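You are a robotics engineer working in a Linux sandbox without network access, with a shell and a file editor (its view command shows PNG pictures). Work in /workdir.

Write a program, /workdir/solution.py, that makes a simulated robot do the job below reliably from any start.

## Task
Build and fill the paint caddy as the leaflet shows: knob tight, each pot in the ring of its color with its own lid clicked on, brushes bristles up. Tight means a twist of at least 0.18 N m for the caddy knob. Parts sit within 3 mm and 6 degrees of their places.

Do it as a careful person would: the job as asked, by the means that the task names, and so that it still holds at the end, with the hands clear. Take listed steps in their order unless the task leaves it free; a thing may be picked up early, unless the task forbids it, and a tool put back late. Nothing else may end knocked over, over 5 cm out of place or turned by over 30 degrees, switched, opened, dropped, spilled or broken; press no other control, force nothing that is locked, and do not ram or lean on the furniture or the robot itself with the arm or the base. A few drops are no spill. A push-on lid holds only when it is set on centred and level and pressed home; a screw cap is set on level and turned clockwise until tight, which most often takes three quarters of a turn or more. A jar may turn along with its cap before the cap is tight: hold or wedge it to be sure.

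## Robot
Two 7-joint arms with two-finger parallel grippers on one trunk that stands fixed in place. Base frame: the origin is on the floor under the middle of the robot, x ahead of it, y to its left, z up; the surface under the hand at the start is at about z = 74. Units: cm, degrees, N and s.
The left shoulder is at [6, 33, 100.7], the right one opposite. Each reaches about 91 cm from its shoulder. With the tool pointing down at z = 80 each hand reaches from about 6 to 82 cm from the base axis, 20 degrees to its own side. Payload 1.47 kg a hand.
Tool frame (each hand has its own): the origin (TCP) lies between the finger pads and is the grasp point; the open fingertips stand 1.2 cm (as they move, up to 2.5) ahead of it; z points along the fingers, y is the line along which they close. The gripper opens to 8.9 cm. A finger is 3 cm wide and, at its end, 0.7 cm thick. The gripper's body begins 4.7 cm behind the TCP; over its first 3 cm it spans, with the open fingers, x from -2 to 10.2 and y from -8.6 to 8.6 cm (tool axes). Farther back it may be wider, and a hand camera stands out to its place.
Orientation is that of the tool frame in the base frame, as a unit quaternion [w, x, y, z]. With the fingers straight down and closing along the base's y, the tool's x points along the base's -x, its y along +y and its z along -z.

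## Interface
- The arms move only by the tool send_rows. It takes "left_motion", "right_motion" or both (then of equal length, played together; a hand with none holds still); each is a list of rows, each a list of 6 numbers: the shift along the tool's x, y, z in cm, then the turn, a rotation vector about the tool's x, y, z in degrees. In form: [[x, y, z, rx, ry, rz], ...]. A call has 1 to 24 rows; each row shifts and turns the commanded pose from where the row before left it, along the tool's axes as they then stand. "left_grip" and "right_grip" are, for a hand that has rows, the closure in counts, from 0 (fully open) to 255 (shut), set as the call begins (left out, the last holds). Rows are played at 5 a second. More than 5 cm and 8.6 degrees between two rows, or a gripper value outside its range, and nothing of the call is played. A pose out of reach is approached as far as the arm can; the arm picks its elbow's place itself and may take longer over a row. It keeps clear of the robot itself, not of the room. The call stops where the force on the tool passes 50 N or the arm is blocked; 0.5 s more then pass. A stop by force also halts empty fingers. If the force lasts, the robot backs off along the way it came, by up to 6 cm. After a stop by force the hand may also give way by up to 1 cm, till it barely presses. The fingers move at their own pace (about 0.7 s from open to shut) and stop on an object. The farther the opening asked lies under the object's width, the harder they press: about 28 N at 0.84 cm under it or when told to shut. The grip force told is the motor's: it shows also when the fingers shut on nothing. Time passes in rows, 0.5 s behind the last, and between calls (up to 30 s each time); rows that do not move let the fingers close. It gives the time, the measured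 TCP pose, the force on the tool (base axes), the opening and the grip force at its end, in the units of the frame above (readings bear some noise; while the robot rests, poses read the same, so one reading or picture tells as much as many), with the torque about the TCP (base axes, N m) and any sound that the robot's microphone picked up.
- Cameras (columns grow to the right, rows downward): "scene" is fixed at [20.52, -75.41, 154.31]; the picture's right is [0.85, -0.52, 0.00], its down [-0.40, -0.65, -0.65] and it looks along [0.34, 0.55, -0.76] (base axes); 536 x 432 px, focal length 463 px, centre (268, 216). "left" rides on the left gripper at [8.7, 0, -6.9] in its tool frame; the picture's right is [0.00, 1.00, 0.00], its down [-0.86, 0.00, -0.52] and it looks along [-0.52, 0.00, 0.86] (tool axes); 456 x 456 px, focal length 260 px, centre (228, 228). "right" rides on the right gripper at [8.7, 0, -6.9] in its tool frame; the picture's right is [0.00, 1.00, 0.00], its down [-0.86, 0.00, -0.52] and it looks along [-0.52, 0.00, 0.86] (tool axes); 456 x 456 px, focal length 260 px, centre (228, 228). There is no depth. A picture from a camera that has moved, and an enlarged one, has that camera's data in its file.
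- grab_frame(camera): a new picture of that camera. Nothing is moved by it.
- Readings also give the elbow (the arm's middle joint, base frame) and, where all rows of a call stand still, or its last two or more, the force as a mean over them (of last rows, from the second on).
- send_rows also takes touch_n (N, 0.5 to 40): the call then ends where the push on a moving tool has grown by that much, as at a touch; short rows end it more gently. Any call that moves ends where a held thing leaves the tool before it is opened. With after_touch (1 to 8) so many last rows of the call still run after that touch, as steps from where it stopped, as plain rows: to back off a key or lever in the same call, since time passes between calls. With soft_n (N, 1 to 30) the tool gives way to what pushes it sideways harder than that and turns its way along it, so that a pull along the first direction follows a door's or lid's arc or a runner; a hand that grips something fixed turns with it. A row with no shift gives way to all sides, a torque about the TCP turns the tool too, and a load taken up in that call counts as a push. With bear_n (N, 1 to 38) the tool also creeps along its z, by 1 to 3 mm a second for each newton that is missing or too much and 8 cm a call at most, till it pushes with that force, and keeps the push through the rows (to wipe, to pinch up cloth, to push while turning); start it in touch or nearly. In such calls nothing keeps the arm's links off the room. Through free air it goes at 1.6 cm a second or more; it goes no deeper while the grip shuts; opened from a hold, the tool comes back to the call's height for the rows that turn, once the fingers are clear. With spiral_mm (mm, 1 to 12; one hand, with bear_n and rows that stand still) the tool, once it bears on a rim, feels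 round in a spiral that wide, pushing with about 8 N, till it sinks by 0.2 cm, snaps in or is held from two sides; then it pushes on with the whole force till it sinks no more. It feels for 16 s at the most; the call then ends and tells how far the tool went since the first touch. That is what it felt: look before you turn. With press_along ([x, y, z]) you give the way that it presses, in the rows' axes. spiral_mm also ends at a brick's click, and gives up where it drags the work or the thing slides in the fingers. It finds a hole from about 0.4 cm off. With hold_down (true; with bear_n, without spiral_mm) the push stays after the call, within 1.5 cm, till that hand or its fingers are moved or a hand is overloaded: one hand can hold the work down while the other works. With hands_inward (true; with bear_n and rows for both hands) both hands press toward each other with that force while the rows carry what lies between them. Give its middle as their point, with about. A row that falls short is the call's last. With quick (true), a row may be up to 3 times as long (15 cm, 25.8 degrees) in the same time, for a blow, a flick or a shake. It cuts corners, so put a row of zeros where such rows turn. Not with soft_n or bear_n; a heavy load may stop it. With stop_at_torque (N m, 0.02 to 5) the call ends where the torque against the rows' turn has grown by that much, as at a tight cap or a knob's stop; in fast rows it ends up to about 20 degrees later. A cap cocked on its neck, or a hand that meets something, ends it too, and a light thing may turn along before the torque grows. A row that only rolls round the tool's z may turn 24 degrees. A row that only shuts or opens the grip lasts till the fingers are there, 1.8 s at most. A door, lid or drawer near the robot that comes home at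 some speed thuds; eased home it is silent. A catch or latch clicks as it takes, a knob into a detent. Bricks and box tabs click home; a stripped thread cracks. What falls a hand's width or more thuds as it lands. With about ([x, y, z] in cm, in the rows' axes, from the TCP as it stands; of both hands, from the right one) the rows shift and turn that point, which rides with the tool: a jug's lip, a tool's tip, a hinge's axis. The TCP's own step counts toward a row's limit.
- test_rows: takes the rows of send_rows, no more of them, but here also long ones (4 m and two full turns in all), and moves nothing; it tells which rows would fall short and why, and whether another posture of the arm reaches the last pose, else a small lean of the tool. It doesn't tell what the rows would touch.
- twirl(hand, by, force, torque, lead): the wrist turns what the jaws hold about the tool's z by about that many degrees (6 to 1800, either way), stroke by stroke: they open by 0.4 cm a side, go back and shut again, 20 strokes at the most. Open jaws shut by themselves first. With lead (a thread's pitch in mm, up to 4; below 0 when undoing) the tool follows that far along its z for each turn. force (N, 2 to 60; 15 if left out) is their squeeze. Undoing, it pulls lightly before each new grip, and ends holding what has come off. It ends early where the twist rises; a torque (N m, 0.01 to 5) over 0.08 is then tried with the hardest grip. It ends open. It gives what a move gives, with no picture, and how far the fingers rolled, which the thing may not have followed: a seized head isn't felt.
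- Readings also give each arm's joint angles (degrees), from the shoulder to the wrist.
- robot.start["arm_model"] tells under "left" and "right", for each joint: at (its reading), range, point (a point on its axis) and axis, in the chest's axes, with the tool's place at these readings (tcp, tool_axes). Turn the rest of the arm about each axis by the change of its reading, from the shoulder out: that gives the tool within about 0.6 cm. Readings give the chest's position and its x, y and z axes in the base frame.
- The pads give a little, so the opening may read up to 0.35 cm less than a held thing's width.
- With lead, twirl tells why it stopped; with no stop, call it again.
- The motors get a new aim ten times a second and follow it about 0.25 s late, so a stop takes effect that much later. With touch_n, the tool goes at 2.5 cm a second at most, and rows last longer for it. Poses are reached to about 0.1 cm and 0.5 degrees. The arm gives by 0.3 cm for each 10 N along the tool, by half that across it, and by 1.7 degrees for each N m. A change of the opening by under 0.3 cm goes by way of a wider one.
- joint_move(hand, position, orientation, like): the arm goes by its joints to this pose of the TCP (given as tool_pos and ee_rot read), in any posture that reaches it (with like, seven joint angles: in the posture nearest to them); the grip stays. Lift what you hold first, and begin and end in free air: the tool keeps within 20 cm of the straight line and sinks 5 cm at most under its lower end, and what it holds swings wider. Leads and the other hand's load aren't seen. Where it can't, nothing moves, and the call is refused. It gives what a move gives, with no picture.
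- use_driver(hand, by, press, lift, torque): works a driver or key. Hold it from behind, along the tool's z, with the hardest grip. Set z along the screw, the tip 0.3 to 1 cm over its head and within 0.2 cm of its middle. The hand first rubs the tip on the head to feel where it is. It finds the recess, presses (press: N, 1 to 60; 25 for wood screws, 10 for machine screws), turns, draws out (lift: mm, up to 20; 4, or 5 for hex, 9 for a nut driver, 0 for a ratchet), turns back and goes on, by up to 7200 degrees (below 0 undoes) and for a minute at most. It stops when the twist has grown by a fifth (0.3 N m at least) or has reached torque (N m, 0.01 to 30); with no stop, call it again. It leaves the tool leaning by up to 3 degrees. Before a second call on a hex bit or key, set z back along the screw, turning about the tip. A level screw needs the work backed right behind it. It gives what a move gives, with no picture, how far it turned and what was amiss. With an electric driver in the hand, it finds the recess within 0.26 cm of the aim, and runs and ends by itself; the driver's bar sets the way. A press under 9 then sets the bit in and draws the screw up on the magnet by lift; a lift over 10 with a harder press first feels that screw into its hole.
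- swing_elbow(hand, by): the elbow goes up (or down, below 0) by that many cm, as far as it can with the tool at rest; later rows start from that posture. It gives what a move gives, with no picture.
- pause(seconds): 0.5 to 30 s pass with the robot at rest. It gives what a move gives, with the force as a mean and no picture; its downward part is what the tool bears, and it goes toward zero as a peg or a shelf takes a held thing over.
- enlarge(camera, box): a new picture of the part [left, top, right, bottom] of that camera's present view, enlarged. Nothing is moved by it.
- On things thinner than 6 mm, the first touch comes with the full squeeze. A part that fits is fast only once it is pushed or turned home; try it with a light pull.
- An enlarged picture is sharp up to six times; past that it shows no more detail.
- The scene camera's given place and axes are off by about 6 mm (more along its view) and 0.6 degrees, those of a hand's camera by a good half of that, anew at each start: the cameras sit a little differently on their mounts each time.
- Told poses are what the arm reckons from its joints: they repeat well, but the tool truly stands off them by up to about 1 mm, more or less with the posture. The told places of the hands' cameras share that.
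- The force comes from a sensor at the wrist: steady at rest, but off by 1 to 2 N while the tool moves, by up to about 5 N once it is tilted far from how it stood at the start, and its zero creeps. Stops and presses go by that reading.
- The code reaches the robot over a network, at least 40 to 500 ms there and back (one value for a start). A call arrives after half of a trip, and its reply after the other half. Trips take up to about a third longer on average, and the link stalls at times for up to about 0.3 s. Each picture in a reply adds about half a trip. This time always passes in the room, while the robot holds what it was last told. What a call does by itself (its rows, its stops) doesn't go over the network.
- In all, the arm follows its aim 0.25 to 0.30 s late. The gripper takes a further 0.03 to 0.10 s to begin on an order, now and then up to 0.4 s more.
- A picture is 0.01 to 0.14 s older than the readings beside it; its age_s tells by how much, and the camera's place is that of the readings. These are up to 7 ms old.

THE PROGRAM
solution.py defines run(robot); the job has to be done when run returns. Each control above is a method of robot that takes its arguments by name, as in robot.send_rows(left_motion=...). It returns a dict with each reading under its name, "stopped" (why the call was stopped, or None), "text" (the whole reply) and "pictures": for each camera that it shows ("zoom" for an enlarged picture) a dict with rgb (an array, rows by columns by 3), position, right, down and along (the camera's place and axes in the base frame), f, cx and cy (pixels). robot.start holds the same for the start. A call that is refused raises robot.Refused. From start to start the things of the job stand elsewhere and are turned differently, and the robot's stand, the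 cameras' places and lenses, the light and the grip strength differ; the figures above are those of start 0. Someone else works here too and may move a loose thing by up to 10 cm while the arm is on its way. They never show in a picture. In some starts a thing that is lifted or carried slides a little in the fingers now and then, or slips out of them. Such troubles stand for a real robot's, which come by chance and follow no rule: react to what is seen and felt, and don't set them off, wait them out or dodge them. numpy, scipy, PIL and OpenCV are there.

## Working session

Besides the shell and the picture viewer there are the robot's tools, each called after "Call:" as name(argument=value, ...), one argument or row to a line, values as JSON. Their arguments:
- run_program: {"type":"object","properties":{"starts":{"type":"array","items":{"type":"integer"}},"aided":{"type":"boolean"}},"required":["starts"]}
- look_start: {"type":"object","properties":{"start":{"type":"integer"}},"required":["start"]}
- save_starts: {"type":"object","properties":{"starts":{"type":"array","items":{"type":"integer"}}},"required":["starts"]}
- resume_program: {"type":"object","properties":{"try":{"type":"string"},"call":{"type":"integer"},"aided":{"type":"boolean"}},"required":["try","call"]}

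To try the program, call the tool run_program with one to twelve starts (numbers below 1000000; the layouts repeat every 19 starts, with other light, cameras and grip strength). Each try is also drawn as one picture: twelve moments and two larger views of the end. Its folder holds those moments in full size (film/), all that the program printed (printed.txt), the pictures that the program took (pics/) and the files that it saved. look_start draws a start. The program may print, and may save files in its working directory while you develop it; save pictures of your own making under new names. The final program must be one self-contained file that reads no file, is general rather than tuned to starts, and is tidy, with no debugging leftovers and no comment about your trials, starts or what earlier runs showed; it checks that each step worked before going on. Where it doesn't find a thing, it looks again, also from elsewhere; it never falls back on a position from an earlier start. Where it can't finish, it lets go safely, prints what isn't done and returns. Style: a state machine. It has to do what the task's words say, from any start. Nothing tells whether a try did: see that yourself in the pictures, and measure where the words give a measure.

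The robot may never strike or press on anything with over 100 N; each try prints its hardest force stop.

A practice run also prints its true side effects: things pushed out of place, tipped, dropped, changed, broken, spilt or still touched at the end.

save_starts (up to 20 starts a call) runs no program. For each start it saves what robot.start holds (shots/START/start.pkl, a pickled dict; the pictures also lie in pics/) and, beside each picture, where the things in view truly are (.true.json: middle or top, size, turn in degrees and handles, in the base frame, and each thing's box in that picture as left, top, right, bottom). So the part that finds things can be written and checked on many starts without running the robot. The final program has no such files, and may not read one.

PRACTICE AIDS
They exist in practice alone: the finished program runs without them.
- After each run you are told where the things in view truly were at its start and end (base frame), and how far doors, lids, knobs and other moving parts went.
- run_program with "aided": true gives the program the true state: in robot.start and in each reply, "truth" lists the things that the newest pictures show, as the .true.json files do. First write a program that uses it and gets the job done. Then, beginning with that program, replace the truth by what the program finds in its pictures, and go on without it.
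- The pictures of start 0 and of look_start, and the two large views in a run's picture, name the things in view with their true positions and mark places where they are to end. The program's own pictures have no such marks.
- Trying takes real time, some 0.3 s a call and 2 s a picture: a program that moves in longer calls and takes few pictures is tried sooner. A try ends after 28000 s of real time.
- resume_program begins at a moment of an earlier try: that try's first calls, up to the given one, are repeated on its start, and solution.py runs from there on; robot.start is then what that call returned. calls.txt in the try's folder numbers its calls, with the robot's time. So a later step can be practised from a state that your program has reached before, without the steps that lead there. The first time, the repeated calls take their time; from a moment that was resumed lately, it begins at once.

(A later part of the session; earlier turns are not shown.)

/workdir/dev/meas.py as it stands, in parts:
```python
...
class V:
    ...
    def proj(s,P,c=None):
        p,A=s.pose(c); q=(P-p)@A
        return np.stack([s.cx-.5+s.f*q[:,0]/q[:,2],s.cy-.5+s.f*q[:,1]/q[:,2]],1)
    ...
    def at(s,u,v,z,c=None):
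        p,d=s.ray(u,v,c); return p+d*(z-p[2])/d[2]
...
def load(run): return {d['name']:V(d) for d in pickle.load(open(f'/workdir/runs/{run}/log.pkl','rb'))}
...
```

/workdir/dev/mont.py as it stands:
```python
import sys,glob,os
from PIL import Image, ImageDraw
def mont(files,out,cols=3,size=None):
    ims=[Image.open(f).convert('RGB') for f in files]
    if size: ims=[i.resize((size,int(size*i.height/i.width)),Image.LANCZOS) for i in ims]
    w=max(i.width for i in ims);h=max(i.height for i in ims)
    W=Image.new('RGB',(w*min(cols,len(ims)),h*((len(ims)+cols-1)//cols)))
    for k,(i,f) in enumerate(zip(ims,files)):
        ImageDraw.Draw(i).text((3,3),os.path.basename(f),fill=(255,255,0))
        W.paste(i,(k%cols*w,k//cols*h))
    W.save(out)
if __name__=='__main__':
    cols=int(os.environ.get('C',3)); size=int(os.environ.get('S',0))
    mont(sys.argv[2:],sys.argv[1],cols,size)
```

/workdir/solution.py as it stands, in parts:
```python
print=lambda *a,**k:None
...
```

View /tmp/a.png

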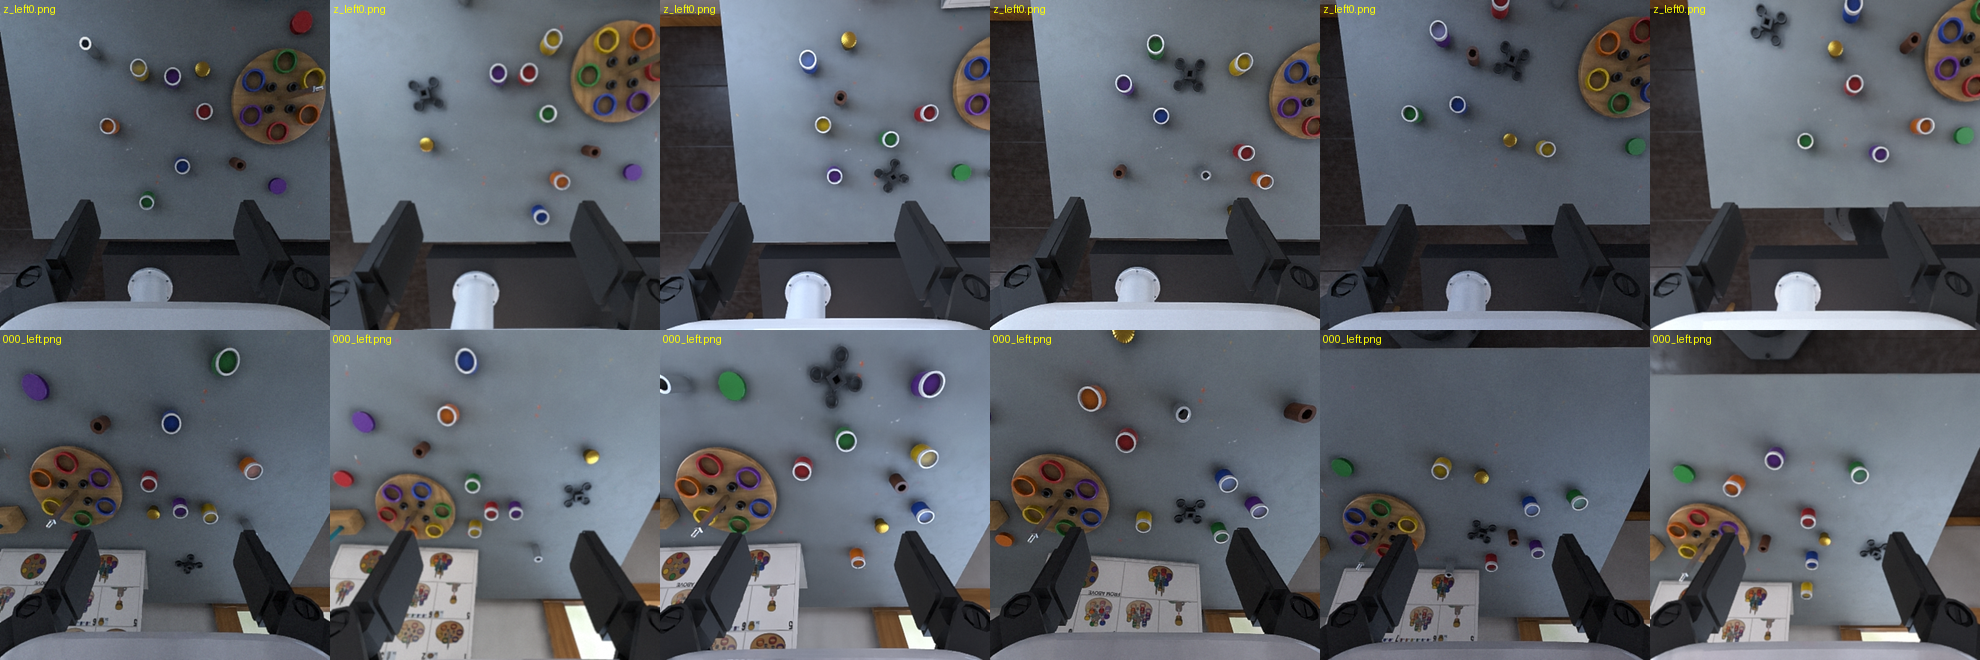

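```bash
cd /workdir && cat dev/m1.py dev/m2.py dev/m3.py; C=4 python3 dev/mont.py /tmp/a.png runs/006_start12/z_knob?.png runs/006_start12/z_side?.png runs/005_start12/z_sidebr*.png runs/005_start12/z_sidelid.png runs/005_start12/z_sidesock.png
```

```text
from meas import *
D=load('005_start12')
def cal(x): return np.array([x[f'c{i}'] for i in range(6)])
def model(x,v):
    c=cal(x); k=v.name[-1] if v.name[:4]!='side' else 's'
    C=np.array([x['x']+x.get('dx'+k,0),x['y']+x.get('dy'+k,0),x['z']+x.get('dz'+k,0)]); L=[]; cam=v.pos
    for i in range(6):
        a=np.radians(x['yaw']+30+60*i); p=C+[x['Rr']*np.cos(a),x['Rr']*np.sin(a),0]
        L+=[arc(p+[0,0,x['zr']],x['ro'],cam,False,n=20)]
        L+=[arc(p+[0,0,x['zt']],x['ro'],cam,n=20)]
        L+=[arc(p+[0,0,x['zr']-x['ch']],x['ri'],cam,True,n=16,half=1.0)]
        L+=[arc(p+[0,0,x['zt']],x['ri'],cam,False,n=16,half=1.0)]
    for i in range(4):
        a=np.radians(x['yaw']+45+90*i); p=C+[x['Rs']*np.cos(a),x['Rs']*np.sin(a),0]
        L+=[arc(p+[0,0,x['zs']],x['so'],cam,False,n=16),arc(p+[0,0,x['zt']],x['so'],cam,n=16)]
    L+=[arc(C+[0,0,x['zb']],x['Rb'],cam,False,n=60)]
    return *cat(L),c
if __name__=='__main__':
    x=dict(x=56.85,y=-9.17,z=74,yaw=-91.3,Rr=7.3,ro=2.25,ri=1.86,ch=.1,zr=2.95,zt=1.7,Rs=3.15,so=.95,zs=2.8,zb=1.6,Rb=10.2,c0=-.166,c1=.241,c2=.376,c3=.036,c4=.156,c5=.242)
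    vs=[D[f'base{i}'] for i in range(8)]
    x=fit(model,x,vs,free=[k for k in x if k not in('z','ch','ri','ro','so')],wins=(4,3,3));show(x)
    vs+=[D['sideb']]+[D[f'sock{i}'] for i in range(8)]
    x=fit(model,x,vs,free=[k for k in x if k not in('z',)],wins=(4,3,3,2,2));show(x)
    for k in '01234567s':
        for a in 'xyz': x['d'+a+k]=0
    x=fit(model,x,vs,free=[k for k in x if k not in('z',)],wins=(3,2,2),prior={k:(0,.02) for k in x if k[0]=='d'});show(x)
    draw(model,x,vs[:4]+vs[8:10],'/tmp/a.png')
    pickle.dump(x,open('/tmp/x.pkl','wb'))
from meas import *
import m1
D=load('006_start12')
x=dict(x=56.85,y=-9.17,z=74,yaw=-91.1,Rr=7.31,ro=2.25,ri=1.85,ch=.15,zr=2.99,zt=1.79,Rs=3.205,so=.98,zs=2.79,zb=1.63,Rb=10.2,c0=0,c1=0,c2=0,c3=0,c4=0,c5=0)
vs=[D[f'base{i}'] for i in range(5)]
fr=['x','y','yaw']+[f'c{i}' for i in range(6)]
x=fit(m1.model,x,vs,free=fr,wins=(12,8,6,4,3,2,2),verbose=False);show(x)
c=m1.cal(x)
def off(x,v):
    k=v.name[-1]; return np.array([x['x']+x['dx'+k],x['y']+x['dy'+k],74+x['dz'+k]])
def tube(x,v):
    C=off(x,v);cam=v.pose(c)[0]
    L=[circ(C+[0,0,x['h']],x['r']),arc(C+[0,0,x['h']],x['rc'],cam,True),arc(C+[0,0,x['h']-x['ch']],x['ri'],cam,False,half=.8)]
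    if v.name[-1]!='0': L+=[arc(C,x['r'],cam)]+sil(C,x['r'],0.5+74,x['r'],74+x['h']-.3,cam)
    return *cat(L),c
def pot(x,v):
    C=off(x,v);cam=v.pose(c)[0]
    L=[circ(C+[0,0,x['h']],x['rn']),circ(C+[0,0,x['h']],x['ri'])]
    if v.name[-1]!='0': L+=[arc(C+[0,0,x['zb']],x['r'],cam,half=1),arc(C+[0,0,x['hn']],x['rn'],cam,half=1),arc(C+[0,0,x['hp']],x['ri'],cam,False,half=.6)]+sil(C,x['r'],0.5+74,x['r'],74+x['hn']-.3,cam)
    return *cat(L),c
def knob(x,v):
    C=off(x,v);cam=v.pose(c)[0]
    L=[circ(C+[0,0,x['h']],x['r'],100)]
    if v.name[-1]!='0': L+=[arc(C,x['rn'],cam,half=.8),arc(C+[0,0,x['hn']],x['r'],cam,half=1.4,n=50)]
    if v.name[-1]=='3': L+=sil(C,x['rn'],0.2+74,x['rn'],74+x['hn']-.3,cam)+sil(C,x['r'],0.2+74+x['hn'],x['r'],74+x['h']-.2,cam)
    return *cat(L),c
def holder(x,v):
    C=off(x,v);cam=v.pose(c)[0];L=[]
    for i in range(4):
        a=np.radians(x['yaw']+45+90*i); e=np.array([np.cos(a),np.sin(a),0]); e2=np.array([-e[1],e[0],0]); p=C+x['Rs']*e
        L+=[circ(p+[0,0,x['hr']],x['ro'],32,a-2.5,a+2.5),arc(p+[0,0,x['hr']-x['ch']],x['ri'],cam,True,n=12,half=.8),circ(p+[0,0,x['hr']],x['ri']+x['ch'],24)]
        if v.name[-1]!='0' and i in (0,1,2,3): L+=[arc(p,x['ro'],cam,n=10,half=.7)]
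        for k,z in(('hub',x['h']),('hc',x['h']),('hi',x['h']-x['ch2'])):
            L+=[seg(C+x[k]*2**.5*e+[0,0,z],C+x[k]*2**.5*e2+[0,0,z],12)]
    return *cat(L),c
def go(name,m,x0,fixed=()):
    x=dict(x0); 
    for k in '0123':
        for a in 'xyz': x['d'+a+k]=0
    vs=[D[f'{name}{i}'] for i in range(4)]
    pr={k:(0,.02) for k in x if k[0]=='d'}
    x=fit(m,x,vs,free=['x','y']+list(pr),wins=(14,10,6),prior=pr,verbose=False)
    x=fit(m,x,vs,free=[k for k in x if k not in fixed],wins=(6,4,3,2),prior=pr,verbose=False);print(name);show(x)
    draw(m,x,vs,f'/tmp/f_{name}.png',cols=4)
go('spacer',tube,dict(x=49.3,y=9.9,h=5.2,r=1.125,rc=.82,ri=.74,ch=.08),('h',))
go('grip',tube,dict(x=69.3,y=28.1,h=4,r=1.325,rc=.82,ri=.74,ch=.08),('h',))
go('pot',pot,dict(x=47.6,y=18.3,h=3.8,r=1.8,rn=1.72,ri=1.47,hn=3.0,zb=0,hp=2.6),('h',))
p=D['knob0'].at(235*456/400,170*456/400,76.6,c);print(p)
go('knob',knob,dict(x=p[0],y=p[1],h=2.6,r=1.5,rn=1.2,hn=1.5))
go('holder',holder,dict(x=71.4,y=19.7,yaw=-70,h=1.8,Rs=3.2,hr=.8,ro=1.12,ri=.7,ch=.15,hub=1.15,hc=.68,hi=.53,ch2=.15),('h',))
from meas import *
import m1
D=load('005_start12')
x=dict(x=56.85,y=-9.17,z=74,yaw=-91.1,Rr=7.3,ro=2.25,ri=1.85,ch=.15,zr=3.0,zt=1.8,Rs=3.2,so=.98,zs=2.8,zb=1.65,Rb=10.2,c0=-.19,c1=.17,c2=.3,c3=0,c4=.2,c5=.1)
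vs=[D[f'base{i}'] for i in range(8)]+[D['sideb']]
fr=['x','y','yaw']+[f'c{i}' for i in range(6)]
x=fit(m1.model,x,vs,free=fr,wins=(4,3,2,2),verbose=False);show(x)
c=m1.cal(x)
def prof(v,C,pts):
    cam=v.pose(c)[0]; n=np.array([*(cam[:2]-C),0]); n/=np.linalg.norm(n); e=np.array([-n[1],n[0],0])
    for u,w in pts:
        p,d=v.ray(u,w,c); P=p+d*((np.array([*C,0])-p)@n)/(d@n); print((u,w),'r=%.3f z=%.3f'%((P-[*C,0])@e,P[2]-74))
print('post'); prof(D['sidepost'],np.array([x['x'],x['y']]),[(193,226),(283,226),(201,238),(275,238),(219,250),(258,250),(219,325),(257,325),(228,337),(250,337)])
print('brush'); prof(D['sidebrtop'],np.array([65.8,-30.0]),[(197,0),(260,0),(198,107),(261,107),(200,190),(264,190),(206,272),(263,272),(205,315),(267,315),(240,436)])
prof(D['sidebrbot'],np.array([65.8,-30.0]),[(204,295),(270,295),(196,296),(276,296),(207,455),(272,455)])
def lid(x,v):
    C=np.array([x['x'],x['y'],74+x['z']]);cam=v.pose(c)[0]
    return *cat([arc(C+[0,0,x['h']],x['rt'],cam,False),arc(C+[0,0,x['h']],x['rt'],cam,True),arc(C,x['r'],cam,True),arc(C+[0,0,x['h2']],x['r'],cam,True)]+sil(C,x['r'],74.2,x['r'],74.9,cam)),c
y=fit(lid,dict(x=52,y=-25,z=0,h=1.15,rt=1.97,r=2.05,h2=1.07),[D['sidelid']],free=['x','y','z'],wins=(20,10,6),verbose=False)
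y=fit(lid,y,[D['sidelid']],free=['x','y','z','h','rt','h2'],wins=(6,4,3),verbose=False);show(y)
draw(lid,y,[D['sidelid']],'/tmp/f.png',1)
def post(p,v):
    C=np.array([p['x'],p['y'],74]);cam=v.pose(c)[0];L=[]
    for i in range(4):
        a=np.radians(x['yaw']+45+90*i); e=np.array([np.cos(a),np.sin(a),0]); e2=np.array([-e[1],e[0],0])
        if (e+e2)@(cam-C)>0: L+=[seg(C+p['w']*2**.5*e+[0,0,p['z1']],C+p['w']*2**.5*e2+[0,0,p['z1']]),seg(C+p['w2']*2**.5*e+[0,0,p['z2']],C+p['w2']*2**.5*e2+[0,0,p['z2']]),seg(C+p['w']*2**.5*e+[0,0,p['z1']-2],C+p['w']*2**.5*e+[0,0,p['z1']]),seg(C+p['w']*2**.5*e2+[0,0,p['z1']-2],C+p['w']*2**.5*e2+[0,0,p['z1']])]
    L+=sil(C,p['r'],74+13,p['r'],74+13.8,cam)+[arc(C+[0,0,p['zt']],p['rt'],cam,False)]
    return *cat(L),c
vs=[D[k] for k in('post0','post2','post3','post6','post7','sidepost')]
y=fit(post,dict(x=x['x'],y=x['y'],w=.5,z1=12.55,w2=.4,z2=12.7,r=.3,zt=14,rt=.2),vs,wins=(10,6,4,3),verbose=False);show(y)
draw(post,y,vs,'/tmp/g.png',3)
v=D['side1']
for u,w in [(121,180),(346,177)]: print('rack foot',v.at(u,w,74,c))
for z in (77.5,78,78.5,79):
    print(z,[v.at(u,w,z,c).round(2) for u,w in [(117,222),(349,222),(203,228)]])
v=D['full']
for u,w in [(222,312),(456,262)]: print('leaflet',v.at(u,w,74,c))
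```

View /tmp/a.png

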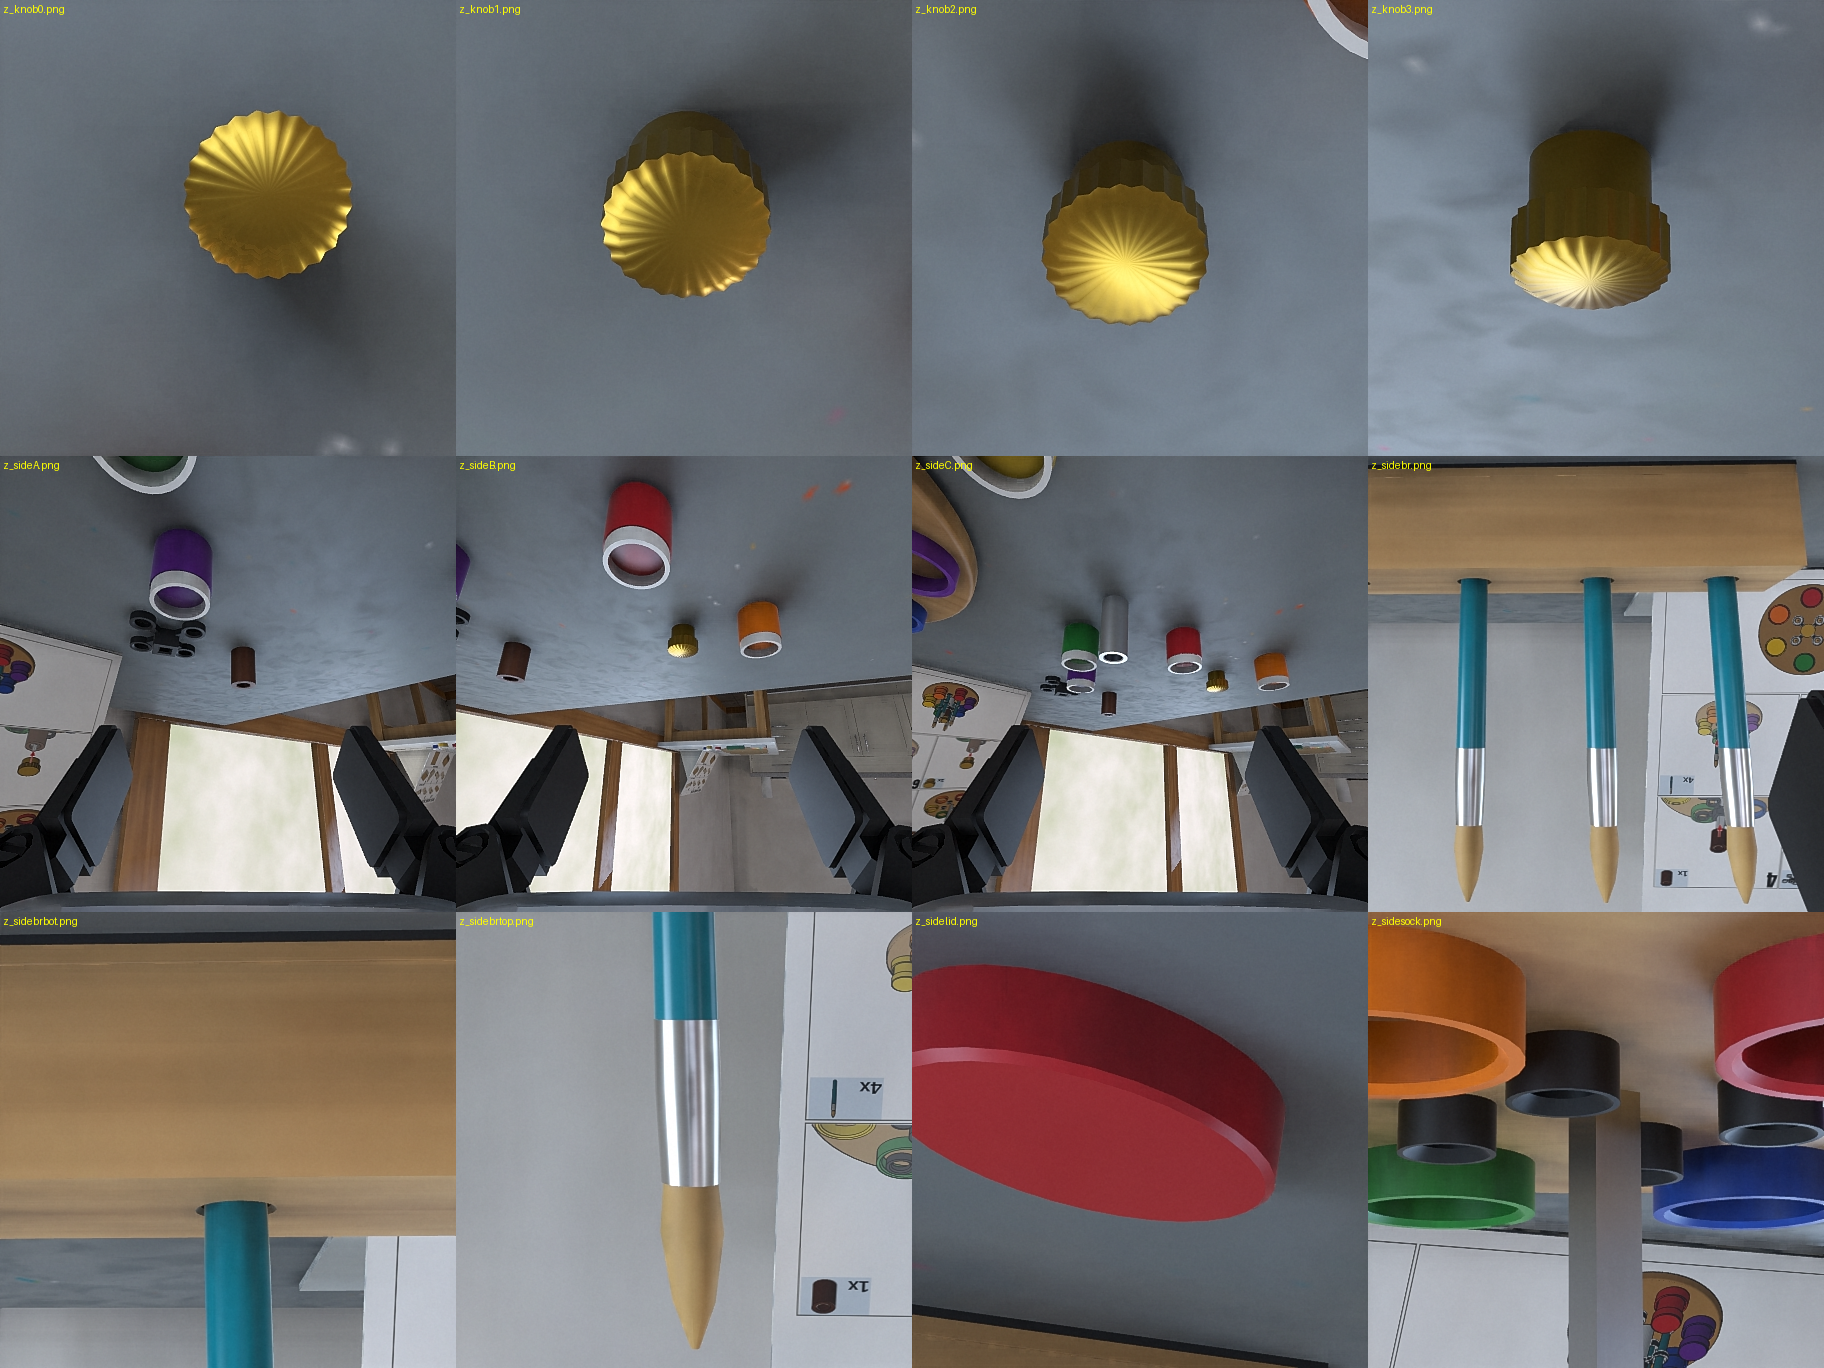

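```bash
cd /workdir/dev && python3 m2.py | sed 's/, .dx0.*//' ; python3 m3.py | head -24; cd ..; C=3 S=650 python3 dev/mont.py /tmp/a.png runs/011_start7/z_left1.png runs/011_start7/z_left2.png shots/7/pics/000_scene.png runs/011_start9/z_left1.png runs/011_start9/z_right2.png shots/9/pics/000_scene.png
```

```text
{'x': 56.746, 'y': -9.072, 'z': 74.0, 'yaw': -90.926, 'Rr': 7.31, 'ro': 2.25, 'ri': 1.85, 'ch': 0.15, 'zr': 2.99, 'zt': 1.79, 'Rs': 3.205, 'so': 0.98, 'zs': 2.79, 'zb': 1.63, 'Rb': 10.2, 'c0': -0.234, 'c1': 0.292, 'c2': 0.466, 'c3': -0.009, 'c4': -0.114, 'c5': -0.234}
spacer
{'x': 49.149, 'y': 9.973, 'h': 5.2, 'r': 1.153, 'rc': 0.837, 'ri': 0.755, 'ch': 0.083
grip
{'x': 69.191, 'y': 28.203, 'h': 4.0, 'r': 1.352, 'rc': 0.801, 'ri': 0.754, 'ch': 0.077
pot
{'x': 47.515, 'y': 18.422, 'h': 3.8, 'r': 1.795, 'rn': 1.721, 'ri': 1.472, 'hn': 2.997, 'zb': 0.115, 'hp': 2.467
[49.6491881  31.20942723 76.6       ]
knob
{'x': 49.61, 'y': 31.111, 'h': 2.39, 'r': 1.507, 'rn': 1.193, 'hn': 1.392
holder
{'x': 71.251, 'y': 19.747, 'yaw': -69.571, 'h': 1.8, 'Rs': 3.202, 'hr': 0.703, 'ro': 1.12, 'ri': 0.715, 'ch': 0.15, 'hub': 1.147, 'hc': 0.679, 'hi': 0.523, 'ch2': 0.15
{'x': 56.855, 'y': -9.168, 'z': 74.0, 'yaw': -91.806, 'Rr': 7.3, 'ro': 2.25, 'ri': 1.85, 'ch': 0.15, 'zr': 3.0, 'zt': 1.8, 'Rs': 3.2, 'so': 0.98, 'zs': 2.8, 'zb': 1.65, 'Rb': 10.2, 'c0': -0.082, 'c1': 0.167, 'c2': 0.418, 'c3': -0.091, 'c4': -0.007, 'c5': 0.667}
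post
(193, 226) r=0.790 z=12.356
(283, 226) r=-0.586 z=12.368
(201, 238) r=0.670 z=12.528
(275, 238) r=-0.460 z=12.538
(219, 250) r=0.398 z=12.701
(258, 250) r=-0.197 z=12.707
(219, 325) r=0.413 z=13.756
(257, 325) r=-0.160 z=13.760
(228, 337) r=0.280 z=13.923
(250, 337) r=-0.051 z=13.926
brush
(197, 0) r=0.609 z=9.675
(260, 0) r=-0.646 z=9.695
(198, 107) r=0.659 z=11.748
(261, 107) r=-0.572 z=11.757
(200, 190) r=0.673 z=13.304
(264, 190) r=-0.560 z=13.305
(206, 272) r=0.610 z=14.798
(263, 272) r=-0.474 z=14.791
(205, 315) r=0.656 z=15.565
(267, 315) r=-0.514 z=15.553
(240, 436) r=0.080 z=17.652
```

View /tmp/a.png

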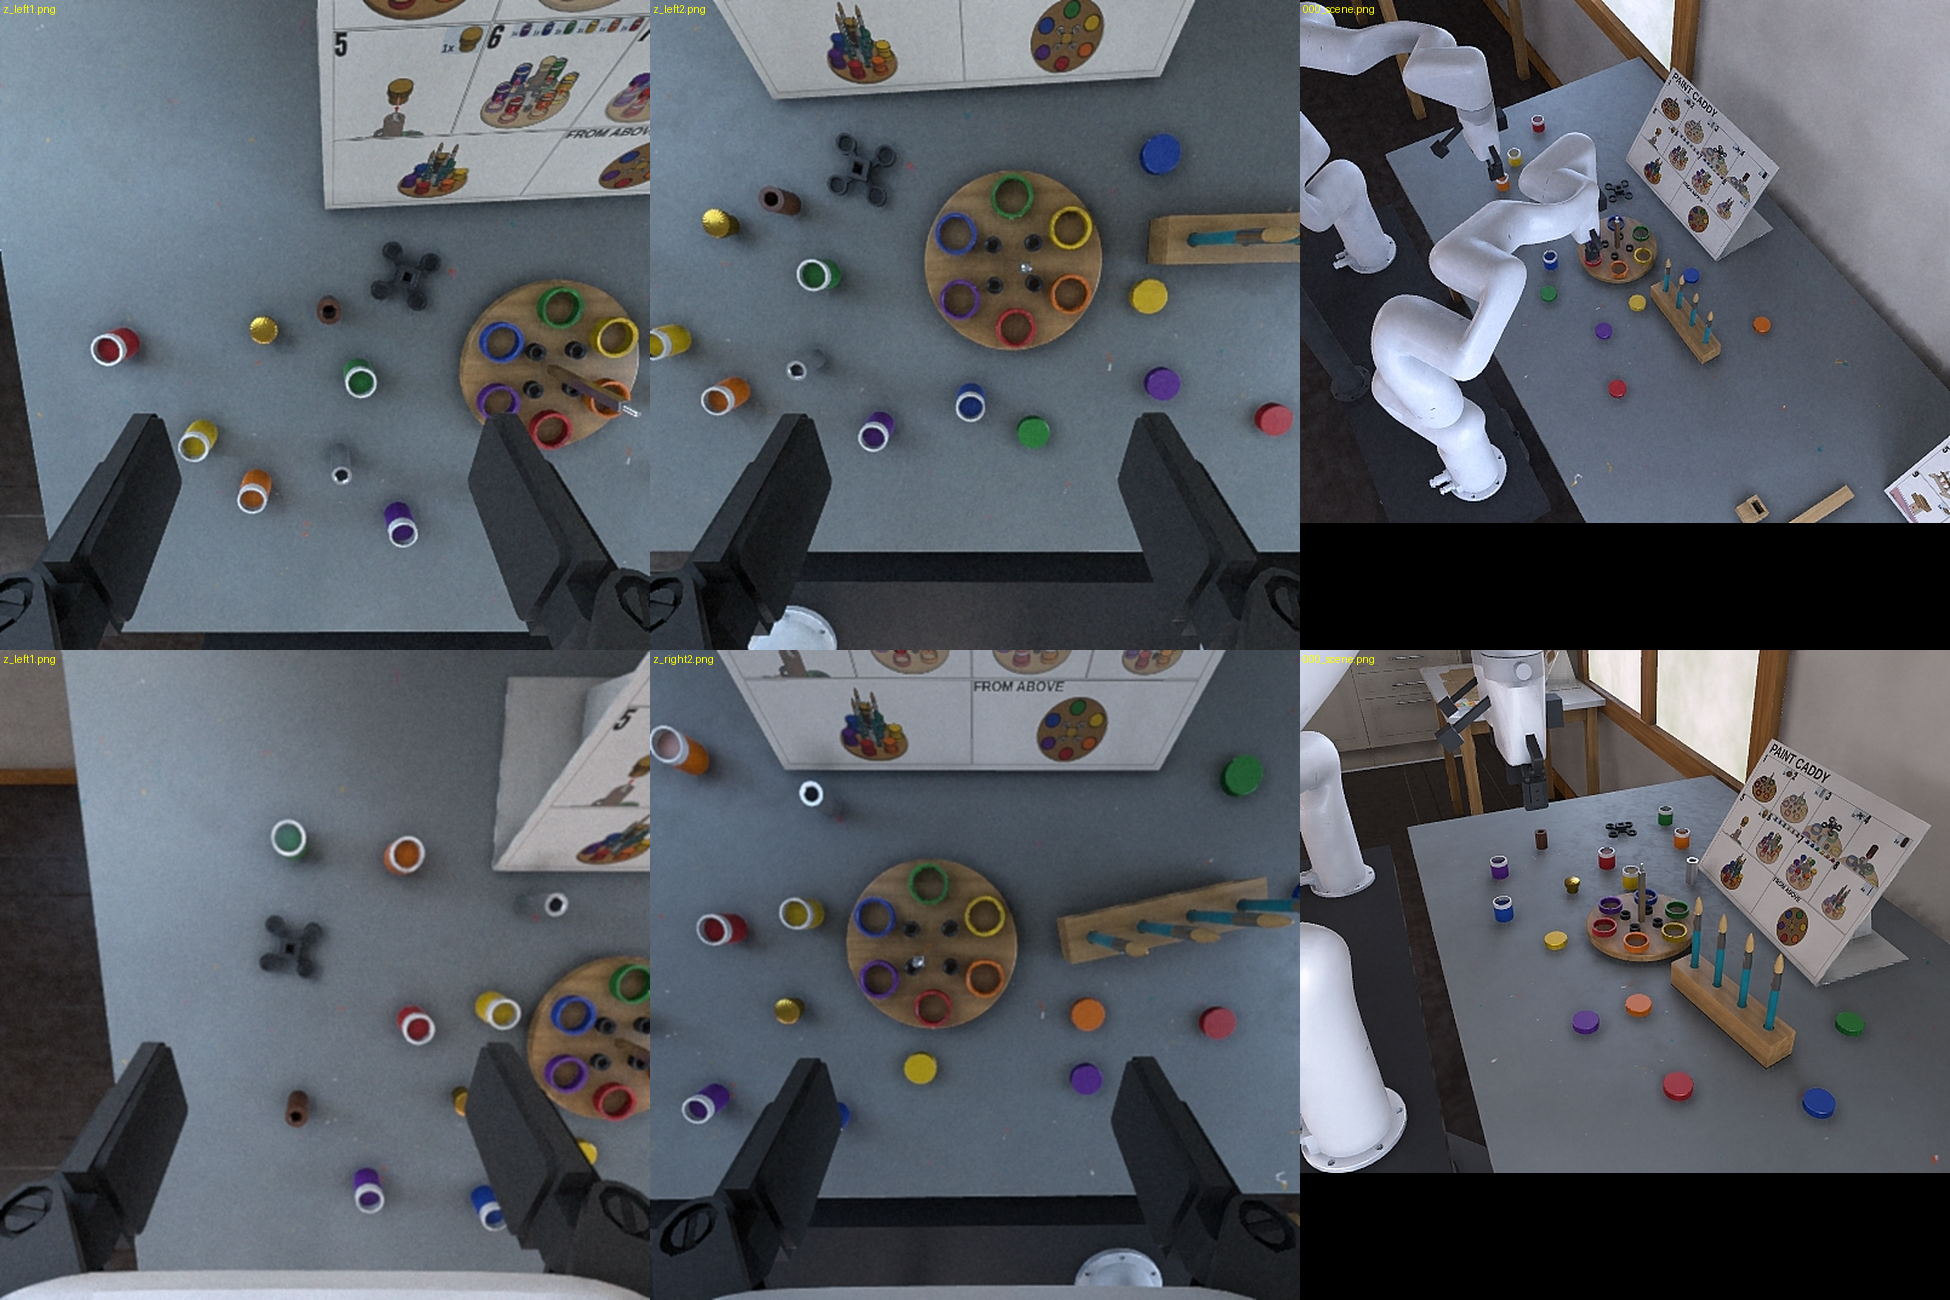

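```bash
cd /workdir && python3 - <<'E'
import sys,glob; sys.path.insert(0,'dev')
from meas import *
def go(s,obs):
    D=load(f'011_start{s}'); D['scene']=V(pickle.load(open(f'shots/{s}/start.pkl','rb'))['pictures']['scene'])
    def corners(p):
        x,y,yaw,w,dep,h=p; R=Rot.from_euler('z',yaw,degrees=True).as_matrix()
        return np.array([[0,w/2,0],[0,-w/2,0],[dep,w/2,h],[dep,-w/2,h]])@R.T+[x,y,74.1]
    def res(p):
        c=corners(p); return np.concatenate([D[n].proj(c[[k]])[0]-np.array(uv)*(536 if n=='scene' else 456)/650 for n,k,uv in obs])
    r=least_squares(res,[78,-5,0,40,15,26]); print(r.x.round(1),r.fun.round(1))
    print(D['left1'].at(508*456/650,27*456/650,74))
go(9,[('right2',0,(135,120)),('right2',1,(510,121)),('left1',0,(493,219)),('scene',0,(400,220)),('scene',1,(519,335)),('scene',2,(472,89)),('scene',3,(631,175))])
go(7,[('left2',0,(127,99)),('left2',1,(511,76)),('left1',0,(325,208)),('scene',0,(326,159)),('scene',1,(418,259)),('scene',2,(371,68)),('scene',3,(481,175))])
E
```

```text
[ 76.7 -11.9  -0.2  41.5  14.6  27.4] [ 2.7 -5.  -1.  -4.9 -2.6  3.6 -2.8  2.  -5.2  7.1  0.5 -0.8 -0.4  0.6]
[96.67119682  8.36303542 74.        ]
[79.7  6.8  3.1 42.7 16.1 26.4] [-0.7 -0.9 -0.2 -2.  -1.  -2.1 -4.1  6.1 -2.9  7.1  0.4  3.  -0.9 -3.3]
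[96.20042973  9.27297736 74.        ]
```

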